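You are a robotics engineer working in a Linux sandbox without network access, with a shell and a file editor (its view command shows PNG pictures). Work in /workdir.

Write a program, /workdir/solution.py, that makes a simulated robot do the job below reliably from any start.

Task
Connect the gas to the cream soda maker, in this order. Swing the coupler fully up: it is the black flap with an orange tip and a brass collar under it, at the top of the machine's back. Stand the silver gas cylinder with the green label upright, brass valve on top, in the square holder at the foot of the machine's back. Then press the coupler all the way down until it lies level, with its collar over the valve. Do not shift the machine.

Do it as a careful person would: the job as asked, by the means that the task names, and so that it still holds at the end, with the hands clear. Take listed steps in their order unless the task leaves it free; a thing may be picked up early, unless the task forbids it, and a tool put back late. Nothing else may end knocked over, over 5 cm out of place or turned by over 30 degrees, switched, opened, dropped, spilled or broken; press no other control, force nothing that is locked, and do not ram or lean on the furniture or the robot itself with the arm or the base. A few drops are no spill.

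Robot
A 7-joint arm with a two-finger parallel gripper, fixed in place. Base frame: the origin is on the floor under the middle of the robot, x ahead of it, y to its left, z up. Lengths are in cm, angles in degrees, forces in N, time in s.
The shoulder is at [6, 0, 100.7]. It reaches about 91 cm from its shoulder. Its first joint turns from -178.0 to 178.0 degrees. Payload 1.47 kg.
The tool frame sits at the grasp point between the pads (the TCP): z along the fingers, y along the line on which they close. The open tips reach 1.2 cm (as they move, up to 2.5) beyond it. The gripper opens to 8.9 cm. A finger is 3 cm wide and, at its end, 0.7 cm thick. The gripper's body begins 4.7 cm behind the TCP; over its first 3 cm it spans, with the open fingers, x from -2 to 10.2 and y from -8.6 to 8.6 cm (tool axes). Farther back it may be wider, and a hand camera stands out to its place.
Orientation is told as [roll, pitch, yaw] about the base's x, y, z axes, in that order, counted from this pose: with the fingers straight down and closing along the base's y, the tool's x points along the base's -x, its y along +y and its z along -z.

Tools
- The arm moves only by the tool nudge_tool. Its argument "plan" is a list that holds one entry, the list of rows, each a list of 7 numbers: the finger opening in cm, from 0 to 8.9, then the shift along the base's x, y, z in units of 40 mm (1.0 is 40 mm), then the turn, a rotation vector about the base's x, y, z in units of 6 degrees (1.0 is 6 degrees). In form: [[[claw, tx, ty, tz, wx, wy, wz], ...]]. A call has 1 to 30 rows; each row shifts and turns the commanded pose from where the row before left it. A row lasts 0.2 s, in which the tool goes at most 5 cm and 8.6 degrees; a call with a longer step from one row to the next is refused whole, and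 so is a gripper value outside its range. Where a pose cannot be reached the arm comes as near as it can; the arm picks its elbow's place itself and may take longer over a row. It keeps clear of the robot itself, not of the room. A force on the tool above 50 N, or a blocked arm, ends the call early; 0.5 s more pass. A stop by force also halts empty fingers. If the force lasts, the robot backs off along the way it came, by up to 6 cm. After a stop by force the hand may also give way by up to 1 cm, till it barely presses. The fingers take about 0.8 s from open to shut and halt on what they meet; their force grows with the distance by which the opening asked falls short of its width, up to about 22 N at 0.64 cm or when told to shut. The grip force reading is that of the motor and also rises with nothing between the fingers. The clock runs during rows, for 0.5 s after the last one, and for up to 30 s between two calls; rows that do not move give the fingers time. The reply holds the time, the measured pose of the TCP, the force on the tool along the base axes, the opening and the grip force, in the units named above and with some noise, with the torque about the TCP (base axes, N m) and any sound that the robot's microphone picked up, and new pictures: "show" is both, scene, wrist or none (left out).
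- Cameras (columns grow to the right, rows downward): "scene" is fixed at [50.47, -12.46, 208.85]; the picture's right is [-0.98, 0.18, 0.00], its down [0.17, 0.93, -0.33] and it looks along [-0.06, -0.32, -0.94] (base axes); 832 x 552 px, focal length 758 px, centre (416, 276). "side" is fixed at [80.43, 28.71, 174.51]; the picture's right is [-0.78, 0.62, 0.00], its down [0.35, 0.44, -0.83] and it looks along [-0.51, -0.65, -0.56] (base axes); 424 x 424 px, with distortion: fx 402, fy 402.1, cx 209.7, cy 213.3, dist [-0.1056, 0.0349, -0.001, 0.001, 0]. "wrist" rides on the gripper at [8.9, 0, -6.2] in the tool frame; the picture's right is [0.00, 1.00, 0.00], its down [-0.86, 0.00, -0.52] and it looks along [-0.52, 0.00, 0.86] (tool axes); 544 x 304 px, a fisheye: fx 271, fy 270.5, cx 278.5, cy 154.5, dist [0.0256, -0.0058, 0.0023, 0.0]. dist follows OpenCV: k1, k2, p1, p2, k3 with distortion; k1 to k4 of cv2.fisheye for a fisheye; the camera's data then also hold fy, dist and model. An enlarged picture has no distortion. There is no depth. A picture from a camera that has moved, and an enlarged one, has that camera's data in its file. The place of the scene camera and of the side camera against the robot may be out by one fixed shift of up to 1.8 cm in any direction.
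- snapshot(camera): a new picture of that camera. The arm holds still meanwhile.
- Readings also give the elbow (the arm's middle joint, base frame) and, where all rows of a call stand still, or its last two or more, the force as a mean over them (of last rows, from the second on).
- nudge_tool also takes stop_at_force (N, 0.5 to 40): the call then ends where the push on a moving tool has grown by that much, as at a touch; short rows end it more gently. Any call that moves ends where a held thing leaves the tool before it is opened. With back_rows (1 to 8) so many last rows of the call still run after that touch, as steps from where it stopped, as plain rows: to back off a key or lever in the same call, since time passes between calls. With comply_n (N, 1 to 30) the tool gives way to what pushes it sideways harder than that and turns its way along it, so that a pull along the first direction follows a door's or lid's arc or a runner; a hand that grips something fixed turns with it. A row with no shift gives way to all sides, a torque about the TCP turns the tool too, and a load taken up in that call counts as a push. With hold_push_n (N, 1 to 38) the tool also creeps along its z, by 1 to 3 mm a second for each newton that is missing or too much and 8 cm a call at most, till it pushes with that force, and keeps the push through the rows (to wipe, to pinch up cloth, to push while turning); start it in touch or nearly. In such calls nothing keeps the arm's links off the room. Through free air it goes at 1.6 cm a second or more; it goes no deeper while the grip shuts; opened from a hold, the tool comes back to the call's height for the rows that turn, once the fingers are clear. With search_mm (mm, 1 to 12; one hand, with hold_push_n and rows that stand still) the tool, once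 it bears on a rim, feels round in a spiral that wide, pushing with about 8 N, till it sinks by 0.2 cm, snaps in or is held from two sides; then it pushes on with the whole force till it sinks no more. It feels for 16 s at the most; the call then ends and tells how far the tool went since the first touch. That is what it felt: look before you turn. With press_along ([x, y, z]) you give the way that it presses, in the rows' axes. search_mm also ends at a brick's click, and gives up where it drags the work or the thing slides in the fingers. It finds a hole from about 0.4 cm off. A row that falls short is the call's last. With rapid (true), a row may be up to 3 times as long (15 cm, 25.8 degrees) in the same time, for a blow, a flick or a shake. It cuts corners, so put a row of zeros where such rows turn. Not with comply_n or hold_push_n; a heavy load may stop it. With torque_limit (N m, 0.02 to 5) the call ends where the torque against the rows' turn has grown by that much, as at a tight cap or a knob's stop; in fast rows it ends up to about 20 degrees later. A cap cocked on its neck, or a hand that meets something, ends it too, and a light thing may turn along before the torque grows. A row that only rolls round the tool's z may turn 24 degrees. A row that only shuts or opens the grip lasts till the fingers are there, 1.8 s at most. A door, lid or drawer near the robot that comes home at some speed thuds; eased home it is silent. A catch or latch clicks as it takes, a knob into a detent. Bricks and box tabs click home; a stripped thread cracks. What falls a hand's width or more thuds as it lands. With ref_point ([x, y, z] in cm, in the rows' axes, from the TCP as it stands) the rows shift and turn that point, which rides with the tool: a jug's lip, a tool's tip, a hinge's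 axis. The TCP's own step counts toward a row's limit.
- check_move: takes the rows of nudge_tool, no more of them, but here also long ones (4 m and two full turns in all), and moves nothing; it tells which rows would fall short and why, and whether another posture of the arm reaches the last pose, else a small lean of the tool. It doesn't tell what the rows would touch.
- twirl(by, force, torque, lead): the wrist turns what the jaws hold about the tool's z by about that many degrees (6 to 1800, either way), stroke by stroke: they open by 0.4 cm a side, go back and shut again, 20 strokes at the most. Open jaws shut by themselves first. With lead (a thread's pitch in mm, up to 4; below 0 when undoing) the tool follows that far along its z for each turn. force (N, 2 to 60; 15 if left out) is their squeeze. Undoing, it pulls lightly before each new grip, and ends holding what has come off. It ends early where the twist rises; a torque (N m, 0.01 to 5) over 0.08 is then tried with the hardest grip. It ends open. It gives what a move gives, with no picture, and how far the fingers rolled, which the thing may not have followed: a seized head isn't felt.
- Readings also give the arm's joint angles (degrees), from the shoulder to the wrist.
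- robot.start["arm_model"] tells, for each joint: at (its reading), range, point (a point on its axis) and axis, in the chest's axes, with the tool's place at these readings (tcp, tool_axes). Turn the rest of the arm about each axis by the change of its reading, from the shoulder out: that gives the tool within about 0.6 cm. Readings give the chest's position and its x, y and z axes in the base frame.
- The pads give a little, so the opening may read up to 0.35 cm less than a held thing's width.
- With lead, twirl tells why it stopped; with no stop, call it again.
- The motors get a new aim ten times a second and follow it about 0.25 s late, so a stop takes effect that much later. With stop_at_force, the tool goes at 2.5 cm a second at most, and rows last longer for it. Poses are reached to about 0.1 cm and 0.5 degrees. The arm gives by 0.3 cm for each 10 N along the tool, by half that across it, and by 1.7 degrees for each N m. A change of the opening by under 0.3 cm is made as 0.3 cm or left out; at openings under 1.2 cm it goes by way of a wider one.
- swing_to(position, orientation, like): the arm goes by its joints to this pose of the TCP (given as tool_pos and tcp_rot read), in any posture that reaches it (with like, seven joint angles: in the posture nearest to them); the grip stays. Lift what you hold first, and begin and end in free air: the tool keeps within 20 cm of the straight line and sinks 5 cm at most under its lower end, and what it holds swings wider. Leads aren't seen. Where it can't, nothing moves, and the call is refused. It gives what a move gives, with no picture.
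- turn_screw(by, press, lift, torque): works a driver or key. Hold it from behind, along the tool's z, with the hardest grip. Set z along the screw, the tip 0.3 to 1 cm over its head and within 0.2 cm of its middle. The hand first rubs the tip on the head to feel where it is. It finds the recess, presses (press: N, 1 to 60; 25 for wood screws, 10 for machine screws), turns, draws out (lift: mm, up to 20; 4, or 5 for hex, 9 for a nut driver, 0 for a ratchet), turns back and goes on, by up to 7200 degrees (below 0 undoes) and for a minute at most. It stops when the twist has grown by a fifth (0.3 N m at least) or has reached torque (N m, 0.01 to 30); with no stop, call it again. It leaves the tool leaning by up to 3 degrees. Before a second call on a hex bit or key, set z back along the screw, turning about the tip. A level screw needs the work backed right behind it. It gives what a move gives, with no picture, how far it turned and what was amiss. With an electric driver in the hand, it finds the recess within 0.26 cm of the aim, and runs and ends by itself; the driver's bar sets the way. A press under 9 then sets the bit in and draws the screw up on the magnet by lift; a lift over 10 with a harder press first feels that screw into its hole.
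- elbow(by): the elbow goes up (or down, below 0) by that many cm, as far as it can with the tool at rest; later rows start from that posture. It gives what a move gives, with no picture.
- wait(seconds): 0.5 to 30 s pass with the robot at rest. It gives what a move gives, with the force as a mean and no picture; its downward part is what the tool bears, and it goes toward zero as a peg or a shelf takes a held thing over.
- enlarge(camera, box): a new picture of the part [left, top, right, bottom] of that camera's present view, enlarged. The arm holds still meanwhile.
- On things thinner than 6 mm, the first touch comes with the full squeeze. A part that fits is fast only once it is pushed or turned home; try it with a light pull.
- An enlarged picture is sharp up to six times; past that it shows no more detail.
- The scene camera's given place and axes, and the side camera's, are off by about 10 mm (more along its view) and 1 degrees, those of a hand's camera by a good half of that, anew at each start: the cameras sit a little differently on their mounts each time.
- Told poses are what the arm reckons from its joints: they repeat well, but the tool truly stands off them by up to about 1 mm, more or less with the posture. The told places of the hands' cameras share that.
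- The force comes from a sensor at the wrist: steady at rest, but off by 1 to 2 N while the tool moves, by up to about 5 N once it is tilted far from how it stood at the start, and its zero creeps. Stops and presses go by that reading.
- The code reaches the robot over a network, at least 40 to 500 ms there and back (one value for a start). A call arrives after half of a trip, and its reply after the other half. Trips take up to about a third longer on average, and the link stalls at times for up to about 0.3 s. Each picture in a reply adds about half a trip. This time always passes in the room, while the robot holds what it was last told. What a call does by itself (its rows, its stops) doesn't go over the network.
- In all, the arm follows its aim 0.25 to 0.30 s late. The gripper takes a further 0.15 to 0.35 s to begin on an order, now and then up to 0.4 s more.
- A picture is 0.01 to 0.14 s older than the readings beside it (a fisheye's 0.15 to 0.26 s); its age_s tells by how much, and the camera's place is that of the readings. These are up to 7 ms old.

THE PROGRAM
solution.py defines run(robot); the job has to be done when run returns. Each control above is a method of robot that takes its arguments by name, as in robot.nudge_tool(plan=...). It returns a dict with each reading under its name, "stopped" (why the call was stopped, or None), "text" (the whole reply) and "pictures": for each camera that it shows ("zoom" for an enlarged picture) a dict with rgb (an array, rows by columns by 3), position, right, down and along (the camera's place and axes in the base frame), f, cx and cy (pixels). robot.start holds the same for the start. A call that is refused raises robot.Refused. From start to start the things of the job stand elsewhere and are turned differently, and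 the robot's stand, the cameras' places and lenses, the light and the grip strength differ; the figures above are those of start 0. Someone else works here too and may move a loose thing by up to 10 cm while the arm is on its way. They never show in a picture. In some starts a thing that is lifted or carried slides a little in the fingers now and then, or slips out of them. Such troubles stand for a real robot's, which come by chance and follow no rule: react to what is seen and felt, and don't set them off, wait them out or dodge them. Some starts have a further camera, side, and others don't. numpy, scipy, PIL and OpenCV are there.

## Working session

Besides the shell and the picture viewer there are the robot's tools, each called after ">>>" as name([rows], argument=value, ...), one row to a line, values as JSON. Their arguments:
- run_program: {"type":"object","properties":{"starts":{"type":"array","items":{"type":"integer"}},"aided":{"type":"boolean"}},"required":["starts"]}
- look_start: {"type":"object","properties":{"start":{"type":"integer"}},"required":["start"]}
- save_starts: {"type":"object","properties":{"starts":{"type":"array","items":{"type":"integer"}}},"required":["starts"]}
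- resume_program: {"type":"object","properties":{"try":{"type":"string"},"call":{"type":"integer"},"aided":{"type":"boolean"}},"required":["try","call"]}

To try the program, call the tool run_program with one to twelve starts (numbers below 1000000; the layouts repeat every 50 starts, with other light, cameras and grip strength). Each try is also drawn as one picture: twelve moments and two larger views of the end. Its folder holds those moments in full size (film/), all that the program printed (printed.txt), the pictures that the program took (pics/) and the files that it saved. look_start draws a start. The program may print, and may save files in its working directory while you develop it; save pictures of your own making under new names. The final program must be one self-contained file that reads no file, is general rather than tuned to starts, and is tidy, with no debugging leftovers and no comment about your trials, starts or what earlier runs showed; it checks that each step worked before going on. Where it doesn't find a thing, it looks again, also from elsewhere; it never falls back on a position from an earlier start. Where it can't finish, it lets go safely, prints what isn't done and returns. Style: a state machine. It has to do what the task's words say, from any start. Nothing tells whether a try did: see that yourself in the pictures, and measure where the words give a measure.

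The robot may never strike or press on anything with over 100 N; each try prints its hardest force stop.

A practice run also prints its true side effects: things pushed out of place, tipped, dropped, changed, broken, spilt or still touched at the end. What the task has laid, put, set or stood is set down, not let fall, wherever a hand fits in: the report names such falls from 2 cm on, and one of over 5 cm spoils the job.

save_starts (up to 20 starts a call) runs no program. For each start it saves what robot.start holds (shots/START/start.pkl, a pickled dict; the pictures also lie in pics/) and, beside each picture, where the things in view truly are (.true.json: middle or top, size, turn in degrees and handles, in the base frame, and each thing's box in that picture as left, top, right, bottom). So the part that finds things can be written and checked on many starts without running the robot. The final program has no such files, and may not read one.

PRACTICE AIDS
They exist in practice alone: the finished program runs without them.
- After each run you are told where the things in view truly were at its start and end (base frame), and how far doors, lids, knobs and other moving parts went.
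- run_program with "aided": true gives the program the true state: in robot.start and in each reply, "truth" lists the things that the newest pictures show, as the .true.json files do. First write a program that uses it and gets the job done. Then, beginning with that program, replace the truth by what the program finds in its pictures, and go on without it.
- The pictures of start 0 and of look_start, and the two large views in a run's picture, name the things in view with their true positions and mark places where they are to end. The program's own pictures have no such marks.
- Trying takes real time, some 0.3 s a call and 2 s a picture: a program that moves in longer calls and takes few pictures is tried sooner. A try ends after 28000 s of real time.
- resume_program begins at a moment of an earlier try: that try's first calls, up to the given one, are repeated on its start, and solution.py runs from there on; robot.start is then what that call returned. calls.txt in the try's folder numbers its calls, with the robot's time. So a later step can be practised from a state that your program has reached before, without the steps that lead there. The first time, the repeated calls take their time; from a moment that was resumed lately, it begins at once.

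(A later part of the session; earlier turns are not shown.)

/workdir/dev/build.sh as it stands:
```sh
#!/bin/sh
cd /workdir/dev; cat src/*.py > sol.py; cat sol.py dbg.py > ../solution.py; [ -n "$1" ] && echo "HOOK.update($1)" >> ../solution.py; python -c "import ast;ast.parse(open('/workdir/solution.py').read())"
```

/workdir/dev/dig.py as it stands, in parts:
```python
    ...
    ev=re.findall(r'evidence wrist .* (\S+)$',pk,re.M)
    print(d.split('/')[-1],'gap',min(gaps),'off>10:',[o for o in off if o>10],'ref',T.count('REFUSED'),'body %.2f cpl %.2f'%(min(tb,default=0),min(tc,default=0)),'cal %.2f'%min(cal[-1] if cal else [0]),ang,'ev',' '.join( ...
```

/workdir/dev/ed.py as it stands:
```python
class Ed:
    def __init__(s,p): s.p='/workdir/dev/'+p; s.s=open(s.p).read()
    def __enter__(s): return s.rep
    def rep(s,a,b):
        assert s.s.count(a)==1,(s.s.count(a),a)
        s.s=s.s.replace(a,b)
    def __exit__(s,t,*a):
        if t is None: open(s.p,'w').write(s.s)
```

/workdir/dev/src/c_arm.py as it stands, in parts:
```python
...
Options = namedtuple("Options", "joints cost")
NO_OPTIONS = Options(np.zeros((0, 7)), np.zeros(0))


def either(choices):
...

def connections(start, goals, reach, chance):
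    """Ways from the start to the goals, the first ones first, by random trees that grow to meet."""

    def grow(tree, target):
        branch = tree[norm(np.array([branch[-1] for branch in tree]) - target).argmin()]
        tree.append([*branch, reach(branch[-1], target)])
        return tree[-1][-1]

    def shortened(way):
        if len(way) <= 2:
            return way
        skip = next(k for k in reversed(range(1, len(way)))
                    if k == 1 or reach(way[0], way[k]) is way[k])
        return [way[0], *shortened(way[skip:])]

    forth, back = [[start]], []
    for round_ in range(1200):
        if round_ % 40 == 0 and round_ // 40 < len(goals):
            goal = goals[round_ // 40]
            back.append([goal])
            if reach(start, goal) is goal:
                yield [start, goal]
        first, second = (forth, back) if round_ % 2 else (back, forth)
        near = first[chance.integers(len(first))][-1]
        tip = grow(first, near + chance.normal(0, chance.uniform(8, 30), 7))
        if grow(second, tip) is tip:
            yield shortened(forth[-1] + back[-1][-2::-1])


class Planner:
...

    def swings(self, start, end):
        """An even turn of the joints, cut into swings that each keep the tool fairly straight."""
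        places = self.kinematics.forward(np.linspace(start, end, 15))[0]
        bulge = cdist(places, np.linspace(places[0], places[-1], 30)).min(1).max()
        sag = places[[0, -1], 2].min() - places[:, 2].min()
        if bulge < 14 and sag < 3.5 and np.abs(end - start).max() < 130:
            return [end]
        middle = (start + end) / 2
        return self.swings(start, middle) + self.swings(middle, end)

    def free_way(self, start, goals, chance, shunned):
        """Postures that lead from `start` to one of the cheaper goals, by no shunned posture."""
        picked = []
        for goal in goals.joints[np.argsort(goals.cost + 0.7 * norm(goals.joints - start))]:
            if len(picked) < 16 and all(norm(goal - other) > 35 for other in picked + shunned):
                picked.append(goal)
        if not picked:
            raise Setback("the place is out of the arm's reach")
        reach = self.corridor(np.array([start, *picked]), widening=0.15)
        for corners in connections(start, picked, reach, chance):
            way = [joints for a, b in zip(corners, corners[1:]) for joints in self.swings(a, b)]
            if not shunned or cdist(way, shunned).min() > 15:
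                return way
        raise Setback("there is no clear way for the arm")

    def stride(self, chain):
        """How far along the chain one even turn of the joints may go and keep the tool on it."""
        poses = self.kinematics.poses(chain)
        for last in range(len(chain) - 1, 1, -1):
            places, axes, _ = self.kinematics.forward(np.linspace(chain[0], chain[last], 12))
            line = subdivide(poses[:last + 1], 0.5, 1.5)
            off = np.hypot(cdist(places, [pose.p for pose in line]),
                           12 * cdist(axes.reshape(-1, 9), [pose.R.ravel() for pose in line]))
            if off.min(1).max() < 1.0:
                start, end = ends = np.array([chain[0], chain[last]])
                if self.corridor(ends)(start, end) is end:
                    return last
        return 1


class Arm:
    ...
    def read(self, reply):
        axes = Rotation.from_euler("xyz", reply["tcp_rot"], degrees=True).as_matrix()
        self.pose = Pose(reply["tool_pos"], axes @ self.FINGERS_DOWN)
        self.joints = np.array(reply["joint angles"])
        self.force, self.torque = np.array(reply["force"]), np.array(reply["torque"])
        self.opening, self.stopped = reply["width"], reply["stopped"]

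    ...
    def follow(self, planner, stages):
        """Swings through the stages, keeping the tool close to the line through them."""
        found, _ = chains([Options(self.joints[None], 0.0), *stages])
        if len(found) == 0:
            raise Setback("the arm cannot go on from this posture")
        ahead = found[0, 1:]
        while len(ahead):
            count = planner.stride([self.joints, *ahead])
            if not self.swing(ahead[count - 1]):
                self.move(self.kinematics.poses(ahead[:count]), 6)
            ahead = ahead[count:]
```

View /workdir/dev/a.png

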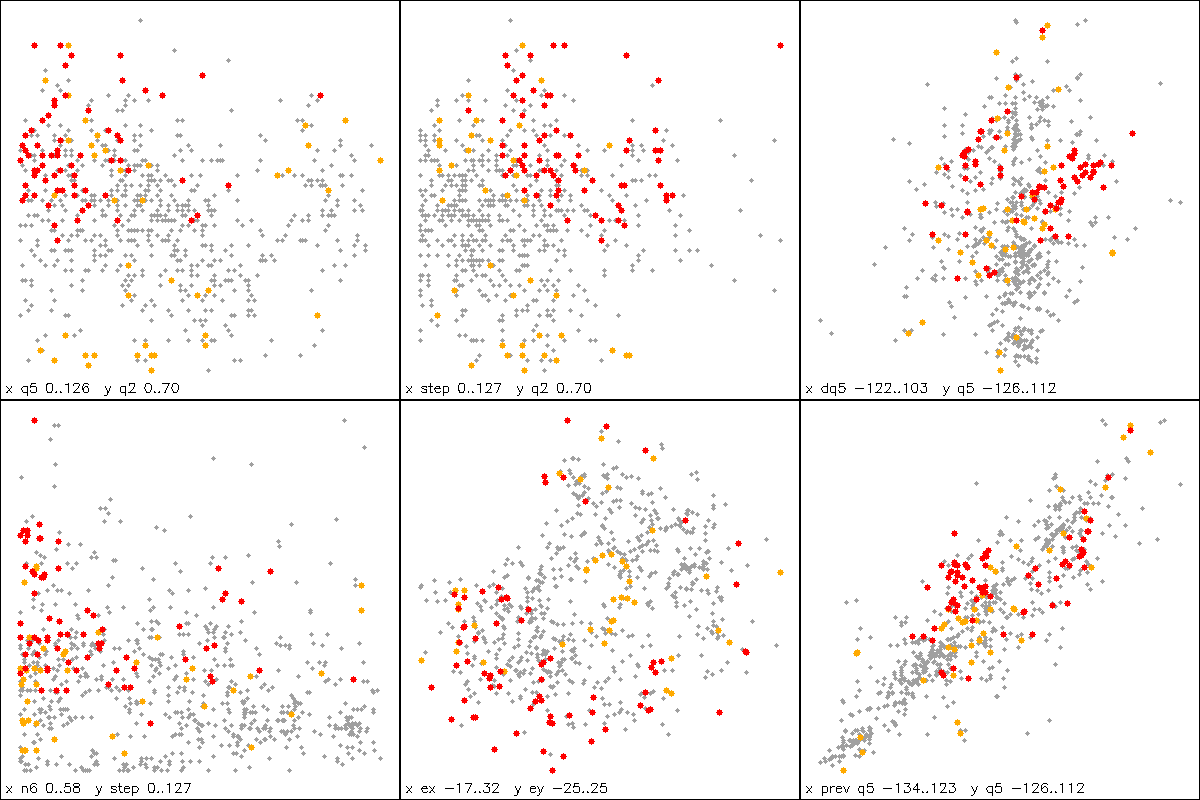

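```bash
cd /workdir/dev; python - <<'E'
from ed import Ed
s=open('src/c_arm.py').read()
with Ed('src/c_arm.py') as rep:
    rep(s[s.index('    def swings(self'):s.index('    def free_way')],'')
    rep('''def connections(''','''def swings(start, end):
    """An even turn of the joints, cut into swings so short that the robot cannot stray far."""
    count = 1 + int(np.abs(end - start).max() / LONGEST_SWING)
    return list(np.linspace(start, end, count + 1)[1:])


def connections(''')
    rep('self.swings(a, b)','swings(a, b)')
    rep('''NO_OPTIONS = Options(np.zeros((0, 7)), np.zeros(0))
''','''NO_OPTIONS = Options(np.zeros((0, 7)), np.zeros(0))
LONGEST_SWING = 22.0
''')
    rep('''        for last in range(len(chain) - 1, 1, -1):
            places''','''        near = np.flatnonzero(np.abs(chain - chain[0]).max(1) < LONGEST_SWING)
        for last in range(near[-1], 1, -1):
            places''')
    rep('planner.stride([self.joints, *ahead])','planner.stride(np.vstack([self.joints, ahead]))')
    rep('''                start, end = ends = np.array([chain[0], chain[last]])''','''                start, end = ends = chain[[0, last]]''')
E
sed -i "s/'slide',sl,/'slide',sl2,/; s/^    ang=/    sl2=[max(sl[i:i+5],key=lambda x:x[2])[::2] for i in range(0,len(sl),5)]\n    ang=/; s/'ev',' '.join(ev),/'ev',min(ev,default=0),/" dig.py; sh build.sh; OMP_NUM_THREADS=1 timeout 500 python fake.py 1 4 2>&1 | tail -12; python dig.py 023_start6[57]
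```

```text
OK   (65, -60, 35, -19, -15, None) calls 65 swung 655 8s  []
OK   (65, -57, 16, -1, -24, None) calls 70 swung 703 8s  []
OK   (-25, -66, 19, -28, -25, None) calls 59 swung 520 11s  []
OK   (65, -53, 14, -15, 0, None) calls 60 swung 571 5s  []
023_start65 gap 0.3 off>10: [41] ref 0 body 0.91 cpl 0.78 cal 0.74 [-2.9, 110.1, 110.0, 110.1, -0.6] ev 0.65 slide [(1.2, 0.43), (1.2, 0.41), (-0.2, 0.77), (0.2, 0.79)] side 
023_start67 gap 6.6 off>10: [44, 33] ref 0 body 0.86 cpl 0.72 cal 0.89 [-2.8, 109.8, 109.2, 109.2, -0.2] ev 0.66 slide [(3.7, 0.83), (-0.0, 0.81), (0.0, 0.88)] side 
```

>>> run_program(starts=[59,1,20,6,3,13,19,21], aided=true)

```text
start 59: the program ran to its end; ended at 175 s after 96 calls; force stops 0; side effects: none; picture: runs/024_start59/film.png
truly, at the start (base frame, cm): gas cylinder coupler middle [53.0, -44.6, 124.2], turned to -3.0 degrees (shut -3.0, open 110.0); spare gas cylinder middle [19.7, -60.8, 105.0], turned 139.0 degrees; gas cylinder bay top [53.3, -43.9, 92.0], turned -25.0 degrees; notebook middle [60.1, -5.7, 90.6], turned 139.0 degrees
truly, at the end (base frame, cm): gas cylinder coupler middle [53.0, -44.6, 124.4], turned to -0.6 degrees (shut -3.0, open 110.0); spare gas cylinder middle [53.5, -43.6, 107.0], turned 166.0 degrees; soda maker gas button middle [48.1, -55.2, 125.4], slid to -0.0 (shut 0.0, open 0.4); soda maker clamp middle [47.8, -55.8, 117.6], slid to 0.05 (shut 0.0, open 3.8); soda maker middle [50.4, -50.2, 107.5], turned -25.0 degrees
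truly, parts that move: gas cylinder coupler turns from -3 (shut) to 110 (open) degrees: -3 at the start, -3 to 110 on the way, -0.6 at the end; soda maker gas button slides from 0 (shut) to 4 (open) mm: -0 at the start, -0 to -0 on the way, -0 at the end; soda maker clamp slides from 0 (shut) to 38 (open) mm: 0.2 at the start, 0.2 to 0.5 on the way, 0.5 at the end
Done: the gas is connected; the machine is 0.0 cm from where it was.
locate survey assess lift_coupler assess pick_up carry cross_rim set_in assess press_coupler assess finish

start 1: the program ran to its end; ended at 163 s after 112 calls; force stops 0; side effects: none; picture: runs/024_start1/film.png
truly, at the start (base frame, cm): gas cylinder coupler middle [60.1, -30.5, 124.2], turned to -3.0 degrees (shut -3.0, open 110.0); spare gas cylinder middle [47.6, -54.7, 105.0], turned -166.0 degrees; gas cylinder bay top [60.4, -29.8, 92.0], turned -25.0 degrees; soda maker middle [57.5, -36.0, 107.5], turned -25.0 degrees
truly, at the end (base frame, cm): gas cylinder coupler middle [60.1, -30.4, 124.4], turned to -0.6 degrees (shut -3.0, open 110.0); spare gas cylinder middle [60.6, -29.6, 107.0], turned 129.0 degrees; soda maker gas button middle [55.2, -41.0, 125.4], slid to -0.0 (shut 0.0, open 0.4); soda maker clamp middle [54.9, -41.6, 117.6], slid to 0.05 (shut 0.0, open 3.8); soda maker middle [57.5, -36.0, 107.5], turned -25.0 degrees
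truly, parts that move: gas cylinder coupler turns from -3 (shut) to 110 (open) degrees: -3 at the start, -3 to 110 on the way, -0.6 at the end; soda maker gas button slides from 0 (shut) to 4 (open) mm: -0 at the start, -0 to -0 on the way, -0 at the end; soda maker clamp slides from 0 (shut) to 38 (open) mm: 0.2 at the start, 0.2 to 0.5 on the way, 0.5 at the end
Done: the gas is connected; the machine is 0.0 cm from where it was.
locate survey assess lift_coupler assess pick_up carry cross_rim set_in assess press_coupler assess finish

start 20: the program ran to its end; ended at 180 s after 107 calls; force stops 0; side effects: none; picture: runs/024_start20/film.png
truly, at the start (base frame, cm): gas cylinder coupler middle [19.1, 64.0, 124.2], turned to -3.0 degrees (shut -3.0, open 110.0); spare gas cylinder middle [50.6, 40.6, 105.0], turned -150.0 degrees; gas cylinder bay top [18.3, 63.8, 92.0], turned 110.0 degrees
truly, at the end (base frame, cm): gas cylinder coupler middle [19.0, 64.0, 124.4], turned to -0.7 degrees (shut -3.0, open 110.0); spare gas cylinder middle [18.5, 63.9, 107.0], turned -142.0 degrees; soda maker gas button middle [30.0, 68.0, 125.4], slid to -0.0 (shut 0.0, open 0.4); soda maker clamp middle [30.6, 68.2, 117.6], slid to 0.05 (shut 0.0, open 3.8); soda maker middle [24.8, 66.1, 107.5], turned 110.0 degrees
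truly, parts that move: gas cylinder coupler turns from -3 (shut) to 110 (open) degrees: -3 at the start, -3 to 110 on the way, -0.7 at the end; soda maker gas button slides from 0 (shut) to 4 (open) mm: -0 at the start, -0 to -0 on the way, -0 at the end; soda maker clamp slides from 0 (shut) to 38 (open) mm: 0.2 at the start, 0.2 to 0.5 on the way, 0.5 at the end
Done: the gas is connected; the machine is 0.0 cm from where it was.
locate survey assess lift_coupler assess pick_up carry cross_rim set_in assess press_coupler assess finish

start 6: the program ran to its end; ended at 226 s after 145 calls; force stops 0; side effects: none; picture: runs/024_start6/film.png
truly, at the start (base frame, cm): gas cylinder coupler middle [69.0, 0.9, 124.2], turned to -3.0 degrees (shut -3.0, open 110.0); spare gas cylinder middle [44.9, -30.9, 105.0], turned 30.0 degrees; gas cylinder bay top [68.8, 1.7, 92.0], turned 20.0 degrees; soda maker gas button middle [73.0, -10.0, 125.4], slid to -0.0 (shut 0.0, open 0.4); soda maker middle [71.1, -4.8, 107.5], turned 20.0 degrees; soda maker clamp middle [73.2, -10.6, 117.7], slid to 0.02 (shut 0.0, open 3.8)
truly, at the end (base frame, cm): gas cylinder coupler middle [69.0, 1.0, 124.4], turned to -0.6 degrees (shut -3.0, open 110.0); spare gas cylinder middle [68.9, 1.8, 107.0], turned 75.0 degrees; soda maker gas button middle [73.0, -10.0, 125.4], slid to -0.0 (shut 0.0, open 0.4); soda maker clamp middle [73.2, -10.6, 117.6], slid to 0.05 (shut 0.0, open 3.8); soda maker middle [71.1, -4.8, 107.5], turned 20.0 degrees
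truly, parts that move: gas cylinder coupler turns from -3 (shut) to 110 (open) degrees: -3 at the start, -3 to 110 on the way, -0.6 at the end; soda maker gas button slides from 0 (shut) to 4 (open) mm: -0 at the start, -0 to -0 on the way, -0 at the end; soda maker clamp slides from 0 (shut) to 38 (open) mm: 0.2 at the start, 0.2 to 0.5 on the way, 0.5 at the end
Setback in PICK_UP: the cylinder did not come up with the hand
Setback in CARRY: the arm cannot go on from this posture
Done: the gas is connected; the machine is 0.0 cm from where it was.
locate survey assess lift_coupler assess pick_up recover assess pick_up carry recover assess pick_up carry cross_rim set_in assess press_coupler assess finish

start 3: the program ran to its end; ended at 162 s after 96 calls; force stops 0; side effects: none; picture: runs/024_start3/film.png
truly, at the start (base frame, cm): gas cylinder coupler middle [64.0, 0.9, 124.2], turned to -3.0 degrees (shut -3.0, open 110.0); spare gas cylinder middle [47.0, -14.8, 105.0], turned 41.0 degrees; gas cylinder bay top [63.8, 1.7, 92.0], turned 20.0 degrees; soda maker gas button middle [68.0, -10.0, 125.4], slid to -0.0 (shut 0.0, open 0.4); soda maker clamp middle [68.2, -10.6, 117.7], slid to 0.02 (shut 0.0, open 3.8); soda maker middle [66.1, -4.8, 107.5], turned 20.0 degrees
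truly, at the end (base frame, cm): gas cylinder coupler middle [64.0, 1.0, 124.4], turned to -0.6 degrees (shut -3.0, open 110.0); spare gas cylinder middle [63.7, 1.6, 107.0], turned 42.0 degrees; soda maker gas button middle [68.0, -10.0, 125.4], slid to -0.0 (shut 0.0, open 0.4); soda maker clamp middle [68.2, -10.6, 117.6], slid to 0.05 (shut 0.0, open 3.8); soda maker middle [66.1, -4.8, 107.5], turned 20.0 degrees
truly, parts that move: gas cylinder coupler turns from -3 (shut) to 110 (open) degrees: -3 at the start, -3 to 110 on the way, -0.6 at the end; soda maker gas button slides from 0 (shut) to 4 (open) mm: -0 at the start, -0 to -0 on the way, -0 at the end; soda maker clamp slides from 0 (shut) to 38 (open) mm: 0.2 at the start, 0.2 to 0.5 on the way, 0.5 at the end
Done: the gas is connected; the machine is 0.0 cm from where it was.
locate survey assess lift_coupler assess pick_up carry cross_rim set_in assess press_coupler assess finish

start 13: the program ran to its end; ended at 292 s after 194 calls; force stops 0; side effects: none; picture: runs/024_start13/film.png
truly, at the start (base frame, cm): gas cylinder coupler middle [-0.9, 59.0, 124.2], turned to -3.0 degrees (shut -3.0, open 110.0); spare gas cylinder middle [33.7, 39.6, 105.0], turned 16.0 degrees; gas cylinder bay top [-1.7, 58.8, 92.0], turned 110.0 degrees
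truly, at the end (base frame, cm): gas cylinder coupler middle [-0.8, 59.1, 124.4], turned to -0.6 degrees (shut -3.0, open 110.0); spare gas cylinder middle [-2.0, 58.6, 107.0], turned 43.0 degrees; soda maker gas button middle [10.2, 63.0, 125.4], slid to -0.0 (shut 0.0, open 0.4); soda maker clamp middle [10.8, 63.3, 117.6], slid to 0.1 (shut 0.0, open 3.8); soda maker middle [5.0, 61.2, 107.5], turned 110.0 degrees
truly, parts that move: gas cylinder coupler turns from -3 (shut) to 110 (open) degrees: -3 at the start, -3 to 110 on the way, -0.6 at the end; soda maker gas button slides from 0 (shut) to 4 (open) mm: -0 at the start, -0 to -0 on the way, -0 at the end; soda maker clamp slides from 0 (shut) to 38 (open) mm: 0.2 at the start, 0.2 to 1 on the way, 1 at the end
Setback in LOOK_AROUND: the place is out of the arm's reach
Done: the gas is connected; the machine is 0.0 cm from where it was.
locate survey assess lift_coupler assess pick_up carry cross_rim cross_rim cross_rim set_in assess press_coupler assess lift_coupler assess look_around recover assess look_around assess look_around assess regrip set_in assess press_coupler assess finish

start 19: the program ran to its end; ended at 139 s after 95 calls; force stops 0; side effects: none; picture: runs/024_start19/film.png
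truly, at the start (base frame, cm): gas cylinder coupler middle [31.8, -58.8, 124.2], turned to -3.0 degrees (shut -3.0, open 110.0); spare gas cylinder middle [7.4, -75.9, 105.0], turned -96.0 degrees; gas cylinder bay top [32.1, -58.1, 92.0], turned -25.0 degrees; notebook middle [38.9, -19.8, 90.6], turned 139.0 degrees
truly, at the end (base frame, cm): gas cylinder coupler middle [31.8, -58.7, 124.4], turned to -0.6 degrees (shut -3.0, open 110.0); spare gas cylinder middle [32.4, -58.2, 107.0], turned -127.0 degrees; soda maker gas button middle [26.9, -69.3, 125.4], slid to -0.0 (shut 0.0, open 0.4); soda maker clamp middle [26.6, -69.9, 117.6], slid to 0.05 (shut 0.0, open 3.8); soda maker middle [29.2, -64.3, 107.5], turned -25.0 degrees
truly, parts that move: gas cylinder coupler turns from -3 (shut) to 110 (open) degrees: -3 at the start, -3 to 110 on the way, -0.6 at the end; soda maker gas button slides from 0 (shut) to 4 (open) mm: -0 at the start, -0 to -0 on the way, -0 at the end; soda maker clamp slides from 0 (shut) to 38 (open) mm: 0.2 at the start, 0.2 to 0.5 on the way, 0.5 at the end
Done: the gas is connected; the machine is 0.0 cm from where it was.
locate survey assess lift_coupler assess pick_up carry cross_rim set_in assess press_coupler assess finish

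start 21: the program ran to its end; ended at 139 s after 98 calls; force stops 0; side effects: none; picture: runs/024_start21/film.png
truly, at the start (base frame, cm): gas cylinder coupler middle [37.5, 53.0, 124.2], turned to -3.0 degrees (shut -3.0, open 110.0); spare gas cylinder middle [45.5, 13.8, 105.0], turned -155.0 degrees; gas cylinder bay top [36.8, 53.3, 92.0], turned 65.0 degrees; soda maker gas button middle [48.1, 48.1, 125.4], slid to -0.0 (shut 0.0, open 0.4); soda maker clamp middle [48.7, 47.8, 117.7], slid to 0.02 (shut 0.0, open 3.8)
truly, at the end (base frame, cm): gas cylinder coupler middle [37.5, 53.0, 124.4], turned to -0.6 degrees (shut -3.0, open 110.0); spare gas cylinder middle [36.5, 53.4, 107.0], turned -124.0 degrees; soda maker gas button middle [48.1, 48.1, 125.4], slid to -0.0 (shut 0.0, open 0.4); soda maker clamp middle [48.7, 47.8, 117.6], slid to 0.04 (shut 0.0, open 3.8); soda maker middle [43.1, 50.4, 107.5], turned 65.0 degrees
truly, parts that move: gas cylinder coupler turns from -3 (shut) to 110 (open) degrees: -3 at the start, -3 to 110 on the way, -0.6 at the end; soda maker gas button slides from 0 (shut) to 4 (open) mm: -0 at the start, -0 to -0 on the way, -0 at the end; soda maker clamp slides from 0 (shut) to 38 (open) mm: 0.2 at the start, 0.2 to 0.4 on the way, 0.4 at the end
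Done: the gas is connected; the machine is 0.0 cm from where it was.
locate survey assess lift_coupler assess pick_up carry cross_rim set_in assess press_coupler assess finish
```

```bash
cd /workdir/dev; python dig.py 024 | cut -c1-230; awk '/== cross_rim/{f=1} f' ../runs/024_start13/full.txt | grep -v 'fit measure\|fit confirm' | sed 's/  */ /g' | cut -c1-160 | sed -n 1,75p
```

```text
024_start1 gap 3.2 off>10: [] ref 0 body 0.86 cpl 0.80 cal 0.85 [-3.0, 110.3, 109.9, -0.9] ev 0.66 slide [(2.7, 0.8), (2.7, 0.73)] side 
024_start3 gap 2.3 off>10: [] ref 0 body 0.89 cpl 0.74 cal 0.79 [-3.1, 110.2, 110.2, -0.9] ev 0.73 slide [(2.8, 0.82), (2.9, 0.86)] side 
024_start6 gap 1.7 off>10: [] ref 0 body 0.88 cpl 0.79 cal 0.88 [-3.0, 109.8, 110.3, 110.3, 110.1, 0.1] ev 0.69 slide [(3.4, 0.79), (-0.3, 0.83), (2.2, 0.8), (2.2, 0.85)] side 
024_start13 gap -0.2 off>10: [17] ref 0 body 0.90 cpl 0.72 cal 0.80 [-3.1, 109.7, 110.3, 10.6, 110.7, 110.6, 110.5, 110.5, 110.6, -0.7] ev 0.68 slide [(3.4, 0.79), (3.5, 0.82), (3.5, 0.74), (3.5, 0.76), (-0.2, 0.74)] side 
024_start19 gap 1.8 off>10: [] ref 0 body 0.86 cpl 0.71 cal 0.51 [-2.9, 110.3, 109.8, -1.4] ev 0.68 slide [(0.0, 0.85), (0.0, 0.67)] side 
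024_start20 gap 7.1 off>10: [12] ref 0 body 0.90 cpl 0.70 cal 0.87 [-3.2, 110.2, 110.5, -0.5] ev 0.68 slide [(-0.1, 0.8), (-0.1, 0.87)] side 
024_start21 gap 4.5 off>10: [] ref 0 body 0.88 cpl 0.82 cal 0.81 [-3.0, 110.2, 110.1, -0.5] ev 0.71 slide [(-0.0, 0.8), (0.2, 0.81)] side 
024_start59 gap 6.4 off>10: [26] ref 0 body 0.88 cpl 0.67 cal 0.86 [-3.0, 110.0, 109.7, -0.6] ev 0.65 slide [(-0.1, 0.8), (-0.0, 0.7)] side 
== cross_rim
 #72 pic 25 wrist true cyl [-14.56 -0.25 26.29] tilt 1 in hand [-5.01 0.07 3.23]
 #73 nudge t=96.4 [-9.49 1.63 35.4 ] [ 58 33 97 92 -104 133 102] gap 1.4 F [ 0.8 0.1 -10.5] T [-0.05 0.17 0.02] w 5.96 rows 6 
 #74 nudge t=102.2 [ 0.1 0.85 35.41] [ 84 42 75 66 -118 128 92] gap 3.1 F [ -0.6 0.1 -10.4] T [-0.12 0.25 -0.06] w 5.96 rows 23 stopped in row 23: the force on 
 -> State.CROSS_RIM machine [ -1.65 58.68 90.01 110.18 109.69] cyl None cpu 0.3
== cross_rim
 #75 pic 26 wrist true cyl [ 0.1 -0.95 29.69] tilt 1 in hand [-5.06 -0. 3.22]
 #76 nudge t=103.8 [ 0.08 1.59 35.44] [ 86 42 74 66 -118 129 92] gap 2.7 F [ 0.1 0.5 -10.2] T [-0.08 0.2 -0.05] w 5.96 rows 1 
 #77 nudge t=105.7 [ 0.04 0.86 35.53] [ 84 42 75 66 -118 128 92] gap 3.0 F [ -0.7 -0.2 -10.6] T [-0.05 0.15 -0.04] w 5.96 rows 4 stopped in row 4: the force on 
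 -> State.CROSS_RIM machine [ -1.65 58.68 90.01 110.18 109.69] cyl None cpu 0.3
== cross_rim
 #78 pic 27 wrist true cyl [ 0.01 -0.91 29.79] tilt 1 in hand [-5.09 0.02 3.18]
 #79 nudge t=107.2 [-0.02 1.44 35.43] [ 86 42 74 66 -118 129 92] gap 2.7 F [ 0.8 0.7 -10.4] T [-0.06 0.16 -0.05] w 5.96 rows 1 
 #80 nudge t=108.7 [ 0.03 0.82 35.43] [ 84 42 75 67 -117 128 92] gap 3.0 F [ -3.5 -2. -10.9] T [-0.11 0.23 -0.05] w 5.96 rows 4 
 -> State.SET_IN machine [ -1.65 58.68 90.01 110.18 109.69] cyl None cpu 0.3
== set_in
 #81 nudge t=110.5 [ 0.08 0.79 33.99] [ 83 42 75 69 -116 128 94] gap 3.4 F [ 0.3 0.6 -10.3] T [-0.07 0.2 -0.04] w 5.96 rows 30 stopped in row 5: the force on th
 #82 nudge t=113.6 [ 0.02 0.67 29.04] [ 79 43 75 77 -112 127 102] gap 4.4 F [ -0.5 0.1 -10.5] T [-0.08 0.17 -0.06] w 5.96 rows 28 stopped in row 12: the force o
 #83 nudge t=117.4 [ 0. 0.66 22.71] [ 76 46 75 85 -110 127 111] gap 6.0 F [-0.4 0.4 -8.5] T [ 0. 0.15 -0.03] w 5.96 rows 18 stopped in row 16: the force on the 
 #84 pic 28 wrist true cyl [-0.06 -1.1 16.99] tilt 0 in hand [-5.08 0.08 3.17]
 #85 nudge t=119.4 [-0.1 0.58 22.75] [ 76 46 75 85 -110 127 111] gap 5.9 F [0.3 0.8 0. ] T [-0.02 0.01 -0.08] w 7.73 rows 1 
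 #86 nudge t=122.6 [-0.11 7.39 34.56] [ 97 43 68 61 -116 132 93] gap -0.2 F [ 0.2 0.3 -0.4] T [ 0.02 -0.05 -0.02] w 7.73 rows 12 
 -> State.ASSESS machine [ -1.65 58.68 90.01 110.18 109.69] cyl (array([-1.88, 58.66, 92.22]), array([0.06, 0.22, 2.2 ]), array([-0., -0., 1.])) cpu 0.3
== assess
 #87 pic 29 scene true cyl [-0.15 -1.07 16.99] tilt 0 in hand [-14.78 0.08 12.71]
 #88 pic 30 wrist true cyl [-0.15 -1.07 16.99] tilt 0 in hand [-14.78 0.08 12.71]
 #89 pic 31 side true cyl [-0.15 -1.07 16.99] tilt 0 in hand [-14.78 0.08 12.71]
 fit track_body [ -1.56 58.81 109.85] shares [0.86 0.71 0.94]
 fit track_coupler [110.34] shares [0.72 0.43 0.71]
 evidence scene [-0.11 -1.14 2. ] 0.53
 evidence wrist [-0.11 -1.14 2. ] 0.73
 evidence side [-0.11 -1.14 2. ] None
 -> State.PRESS_COUPLER machine [ -1.65 58.68 90.01 110.18 110.34] cyl (array([-0.55, 58.97, 92.01]), array([-0.11, -1.14, 2. ]), array([0., 0., 1.])) cpu 0.5
== press_coupler
 #90 nudge t=125.5 [-0.12 7.38 34.54] [ 97 43 68 61 -116 132 93] gap -0.2 F [ 0.2 0.3 -0.4] T [ 0.01 -0.05 -0.02] w 0.0 rows 1 
 #91 swing t=127.5 [ 4.71 9.13 36.37] [ 90 40 76 63 -112 116 96] gap 0.4 F [ 0. 0.3 -0.2] T [ 0.01 -0.02 -0.02] w 0.0 off-like 3 
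 #92 swing t=128.8 [ 7.81 12.64 40.66] [ 83 38 84 65 -109 100 98] gap 1.2 F [ 0.3 0.6 -0.1] T [-0.01 0. -0.01] w 0.0 off-like 5 
 #93 swing t=129.9 [ 8.38 7.36 42.24] [ 69 36 89 66 -99 88 86] gap 4.2 F [ 0.3 0.9 -0.2] T [-0.03 0.01 -0.01] w 0.0 off-like 4 
 #94 swing t=131.1 [ 7.7 2.7 45.07] [ 55 34 94 67 -88 76 75] gap 3.4 F [0.2 0.5 0. ] T [-0.02 0. 0. ] w 0.0 off-like 5 
 #95 swing t=132.6 [ 8.6 4.34 45.59] [ 44 36 100 74 -80 60 56] gap 5.3 F [0.6 0.4 0.1] T [-0.03 0.02 0.08] w 0.0 off-like 3 
 #96 swing t=133.9 [ 7.52 5.33 48.17] [ 34 40 106 80 -73 46 37] gap 7.3 F [0.2 0.6 0.4] T [-0.05 -0.04 0.02] w 0.0 off-like 0 
 #97 swing t=135.2 [ 4.58 5.01 52.41] [ 22 39 110 86 -60 27 17] gap 8.8 F [ 0.3 0.6 -0.2] T [ 0.01 -0.03 0.06] w 0.0 off-like 4 
 #98 swing t=136.5 [-0.09 2.81 57.63] [ 12 41 115 92 -51 12 -2] gap 10.1 F [-0.1 0.4 -0.2] T [ 0.03 -0.04 -0.02] w 0.0 off-like 2 
 #99 swing t=137.7 [-6.27 -1.01 62.7 ] [ 2 43 120 98 -43 -5 -21] gap 9.9 F [0.2 0.4 0.1] T [ 0.02 -0.08 0.02] w 0.0 off-like 1 
 #100 swing t=139.0 [-13.99 -6.06 66.78] [ -9 44 123 104 -35 -22 -37] gap 9.9 F [0.1 0.4 0.5] T [-0.02 -0.11 -0.02] w 0.0 off-like 2 
 #101 swing t=140.2 [-12.32 -10.86 56.74] [-24 46 127 113 -27 -5 -26] gap 9.8 F [0.5 0.3 0. ] T [ 0.02 -0.07 0.04] w 0.0 off-like 7 [-24. 45. 128. 113. -21. -5.
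 #102 swing t=141.4 [-13.72 -12.88 44.78] [-39 47 133 123 -9 11 -24] gap 9.8 F [ 0.3 0.9 -0.6] T [ 0.03 -0.02 0.05] w 0.0 off-like 1 
 #103 pic 32 scene true cyl [-0.15 -1.07 16.99] tilt 0 in hand [-25.78 -12.44 16.63]
 #104 pic 33 wrist true cyl [-0.15 -1.07 16.99] tilt 0 in hand [-25.78 -12.44 16.63]
 #105 pic 34 side true cyl [-0.15 -1.07 16.99] tilt 0 in hand [-25.78 -12.44 16.63]
 fit track_body [ -1.52 58.72 110.18] shares [0.85 0.69 0.94]
 #106 nudge t=147.9 [ -1.84 -13.69 43.27] [-11 34 110 108 -5 4 -26] gap 10.9 F [ 1. 0.6 -0.2] T [ 0.03 -0.02 0.14] w 0.0 rows 12 
 #107 nudge t=154.6 [-1.81 0.78 43.39] [-38 22 141 120 -7 -4 -7] gap 9.2 F [0.4 1. 0. ] T [-0.01 -0.04 0.08] w 0.0 rows 30 
 #108 nudge t=156.9 [-1.83 3.15 39.96] [-45 20 147 126 -8 -11 -4] gap 7.4 F [0.8 0.6 1.3] T [-0.01 -0.02 0.12] w 0.0 rows 8 
 #109 nudge t=159.7 [-1.93 3.15 39.82] [-43 20 145 128 -8 -16 -4] gap 7.4 F [0.7 1.2 2.1] T [ 0.06 -0.02 0.06] w 0.0 rows 23 stopped in row 11: the force on the
 #110 nudge t=160.8 [-1.83 3.16 39.96] [-45 20 148 126 -8 -10 -4] gap 7.4 F [-0.1 1.5 3. ] T [0.08 0. 0.04] w 0.0 rows 2 
 #111 nudge t=163.4 [-13.77 3.81 44.47] [-61 44 162 136 -11 4 -2] gap 7.8 F [ 0.6 0.1 -0.3] T [ 0.04 -0.02 0.08] w 0.0 rows 9 
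 -> State.ASSESS machine [ -1.65 58.68 90.01 110.18 110.34] cyl (array([-0.55, 58.97, 92.01]), array([-0.11, -1.14, 2. ]), array([0., 0., 1.])) cpu 0.9
== assess
 #112 pic 35 scene true cyl [-0.15 -1.07 16.99] tilt 0 in hand [-25.17 4.06 17.72]
 #113 pic 36 wrist true cyl [-0.15 -1.07 16.99] tilt 0 in hand [-25.17 4.06 17.72]
 #114 pic 37 side true cyl [-0.15 -1.07 16.99] tilt 0 in hand [-25.17 4.06 17.72]
 fit track_body [ -1.49 58.73 110.19] shares [0.83 0.54 0.92]
 fit track_coupler [10.62] shares [0.61 0.49 0.78]
 evidence scene [-0.13 -0.05 2. ] 0.27
 evidence wrist [-0.13 -0.05 2. ] None
 evidence side [-0.13 -0.05 2. ] 0.41
 evidence scene [-2.99 -4.66 0. ] 0.39
 evidence wrist [-2.99 -4.66 0. ] None
 evidence side [-2.99 -4.66 0. ] 0.28
 evidence scene [ 2.6 -3.21 0. ] None
 evidence wrist [ 2.6 -3.21 0. ] None
 evidence side [ 2.6 -3.21 0. ] 0.23
 evidence scene [-0.27 -1.08 0. ] 0.53
 evidence wrist [-0.27 -1.08 0. ] None
```

```bash
cd /workdir/dev; awk '/== pick_up/{f=1} f' ../runs/024_start13/full.txt | grep -v 'fit confirm\|evidence\|swing' | sed 's/  */ /g' | cut -c1-160 | sed -n 7,26p; grep -h 'true cyl' ../runs/024_start{1,3,6}/full.txt | grep wrist | awk '{s=$0; sub(/.*in hand/,"",s); gsub(/[][]/,"",s); split(s,a," "); if (a[3]<4 && a[1]>-12) print $0}' | sed 's/  */ /g'; awk '/== carry/{f=1} f' ../runs/024_start6/full.txt | grep -v 'fit \|evidence' | sed 's/  */ /g' | cut -c1-160 | sed -n 1,14p
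```

```text
 #56 pic 20 wrist true cyl [-30.1 -26.6 14.99] tilt 0 in hand [-5.67 0. 10.08]
 #57 nudge t=78.3 [-28. -22.8 19.53] [ 19 -6 69 122 -68 86 120] gap 4.8 F [0.1 0.4 0.1] T [-0.01 0. -0.05] w 8.88 rows 6 
 #58 pic 21 wrist true cyl [-30.1 -26.6 14.99] tilt 0 in hand [-3.25 -0.09 5.37]
 #59 nudge t=80.4 [-29.95 -26.28 17. ] [ 16 -3 67 125 -74 82 123] gap 7.0 F [0.4 0.5 0.1] T [-0.02 0.02 -0.07] w 8.88 rows 5 
 #60 nudge t=82.5 [-29.92 -26.25 16.99] [ 16 -3 67 125 -74 82 123] gap 7.1 F [0.3 1.2 0.7] T [ 0.06 0.25 -0.13] w 5.88 rows 1 
 #61 nudge t=84.0 [-29.95 -26.27 20.52] [ 17 -9 64 123 -69 79 117] gap 5.1 F [ 0.3 0.3 -10.4] T [ 0. 0.04 -0.03] w 5.88 rows 4 
 -> State.CARRY machine [ -1.65 58.68 90.01 110.18 109.69] cyl None cpu 3.5
== carry
 #67 pic 22 scene true cyl [-14.84 -0.14 14.99] tilt 1 in hand [-5.04 0.06 3.25]
 #68 pic 23 wrist true cyl [-14.8 -0.05 14.99] tilt 1 in hand [-5.07 0.04 3.15]
 #69 pic 24 side true cyl [-14.8 -0.05 14.99] tilt 1 in hand [-5.07 0.04 3.15]
 fit track_body [ -1.66 58.69 110.14] shares [0.86 0.59 0.93]
 -> State.CROSS_RIM machine [ -1.65 58.68 90.01 110.18 109.69] cyl None cpu 0.5
== cross_rim
 #72 pic 25 wrist true cyl [-14.56 -0.25 26.29] tilt 1 in hand [-5.01 0.07 3.23]
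 fit measure_slide [ 0.47 1.3 -0.05 -0.01] shares [0.71]
 fit measure_slide [ 3.4 1.1 -0.08 1.49] shares [0.76]
 fit measure_slide [ 3.42 1.12 -0.07 1.42] shares [0.79]
 fit measure_slide [8.08 1.37 0.03 0.74] shares [0.49]
 fit measure_slide [8.13 1.37 0.03 0.63] shares [0.49]
 #72 pic 23 wrist true cyl [-14.71 1.23 15.71] tilt 0 in hand [-4.55 0.04 1.38]
 #80 pic 25 wrist true cyl [-14.53 1.31 27.31] tilt 1 in hand [-4.5 0.02 1.53]
 #84 pic 26 wrist true cyl [-0.15 0.29 17.01] tilt 1 in hand [-4.53 0.06 1.47]
 #60 pic 23 wrist true cyl [-14.43 1.01 15.31] tilt 0 in hand [-4.81 -0.07 1.91]
 #63 pic 25 wrist true cyl [-14.43 1.01 26.91] tilt 0 in hand [-4.73 -0.09 1.85]
 #67 pic 26 wrist true cyl [ 0.06 -0.12 16.91] tilt 0 in hand [-4.84 0.01 1.87]
 #60 pic 22 wrist true cyl [-33.71 -22.34 15.07] tilt 1 in hand [-5.1 0.02 1.81]
 #81 pic 30 wrist true cyl [-33.9 -22.27 18.57] tilt 0 in hand [-1.75 0. 0.79]
 #109 pic 39 wrist true cyl [-14.53 1.4 16.27] tilt 1 in hand [-4.01 0. 1.31]
 #113 pic 41 wrist true cyl [-14.44 1.37 27.77] tilt 0 in hand [-3.99 -0.07 1.3 ]
 #117 pic 42 wrist true cyl [ 0.05 0.19 17.07] tilt 1 in hand [-4.12 0.02 1.4 ]
== carry
Setback in CARRY: the arm cannot go on from this posture
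== recover
 #80 wait t=118.2 [-33.79 -21.98 20.46] [-35 -12 19 132 -81 67 116] gap 10.9 F [ 0.5 0.1 -9.9] T [ 0.07 0.07 -0.07] w 5.87 
 #81 pic 30 wrist true cyl [-33.9 -22.27 18.57] tilt 0 in hand [-1.75 0. 0.79]
 #82 nudge t=121.2 [-33.75 -21.96 16.97] [-34 -10 20 134 -83 67 122] gap 12.4 F [ 0.5 -0.1 -7.4] T [ 0.03 0.02 -0.05] w 5.87 rows 12 stopped in row 10: the forc
 #83 nudge t=122.5 [-33.75 -21.97 17.01] [-34 -10 20 134 -83 67 122] gap 12.4 F [0.4 0. 0.6] T [ 0.06 0.07 -0.05] w 7.64 rows 1 
 #84 nudge t=125.6 [-31.46 -15.59 28.82] [-28 -19 23 125 -71 77 105] gap 7.3 F [ 0.4 -0.2 0.4] T [ 0.04 0.07 -0.05] w 7.64 rows 12 
 -> State.ASSESS machine [ 68.82 1.7 89.93 20.2 110.33] cyl (array([ 44.76, -30.96, 90.16]), array([-33.86, -22.34, 0.23]), array([-0., 0., 1.])) cpu 0.3
== assess
 #85 pic 31 scene true cyl [-33.9 -22.27 15.07] tilt 0 in hand [-11.42 0.02 10.45]
 #86 pic 32 wrist true cyl [-33.9 -22.27 15.07] tilt 0 in hand [-11.42 0.02 10.45]
 #87 pic 33 side true cyl [-33.9 -22.27 15.07] tilt 0 in hand [-11.42 0.02 10.45]
 -> State.PICK_UP machine [ 68.82 1.7 89.93 20.2 110.32] cyl (array([ 44.78, -31.03, 89.93]), array([-33.87, -22.41, 0. ]), array([0., 0., 1.])) cpu 1.5
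```

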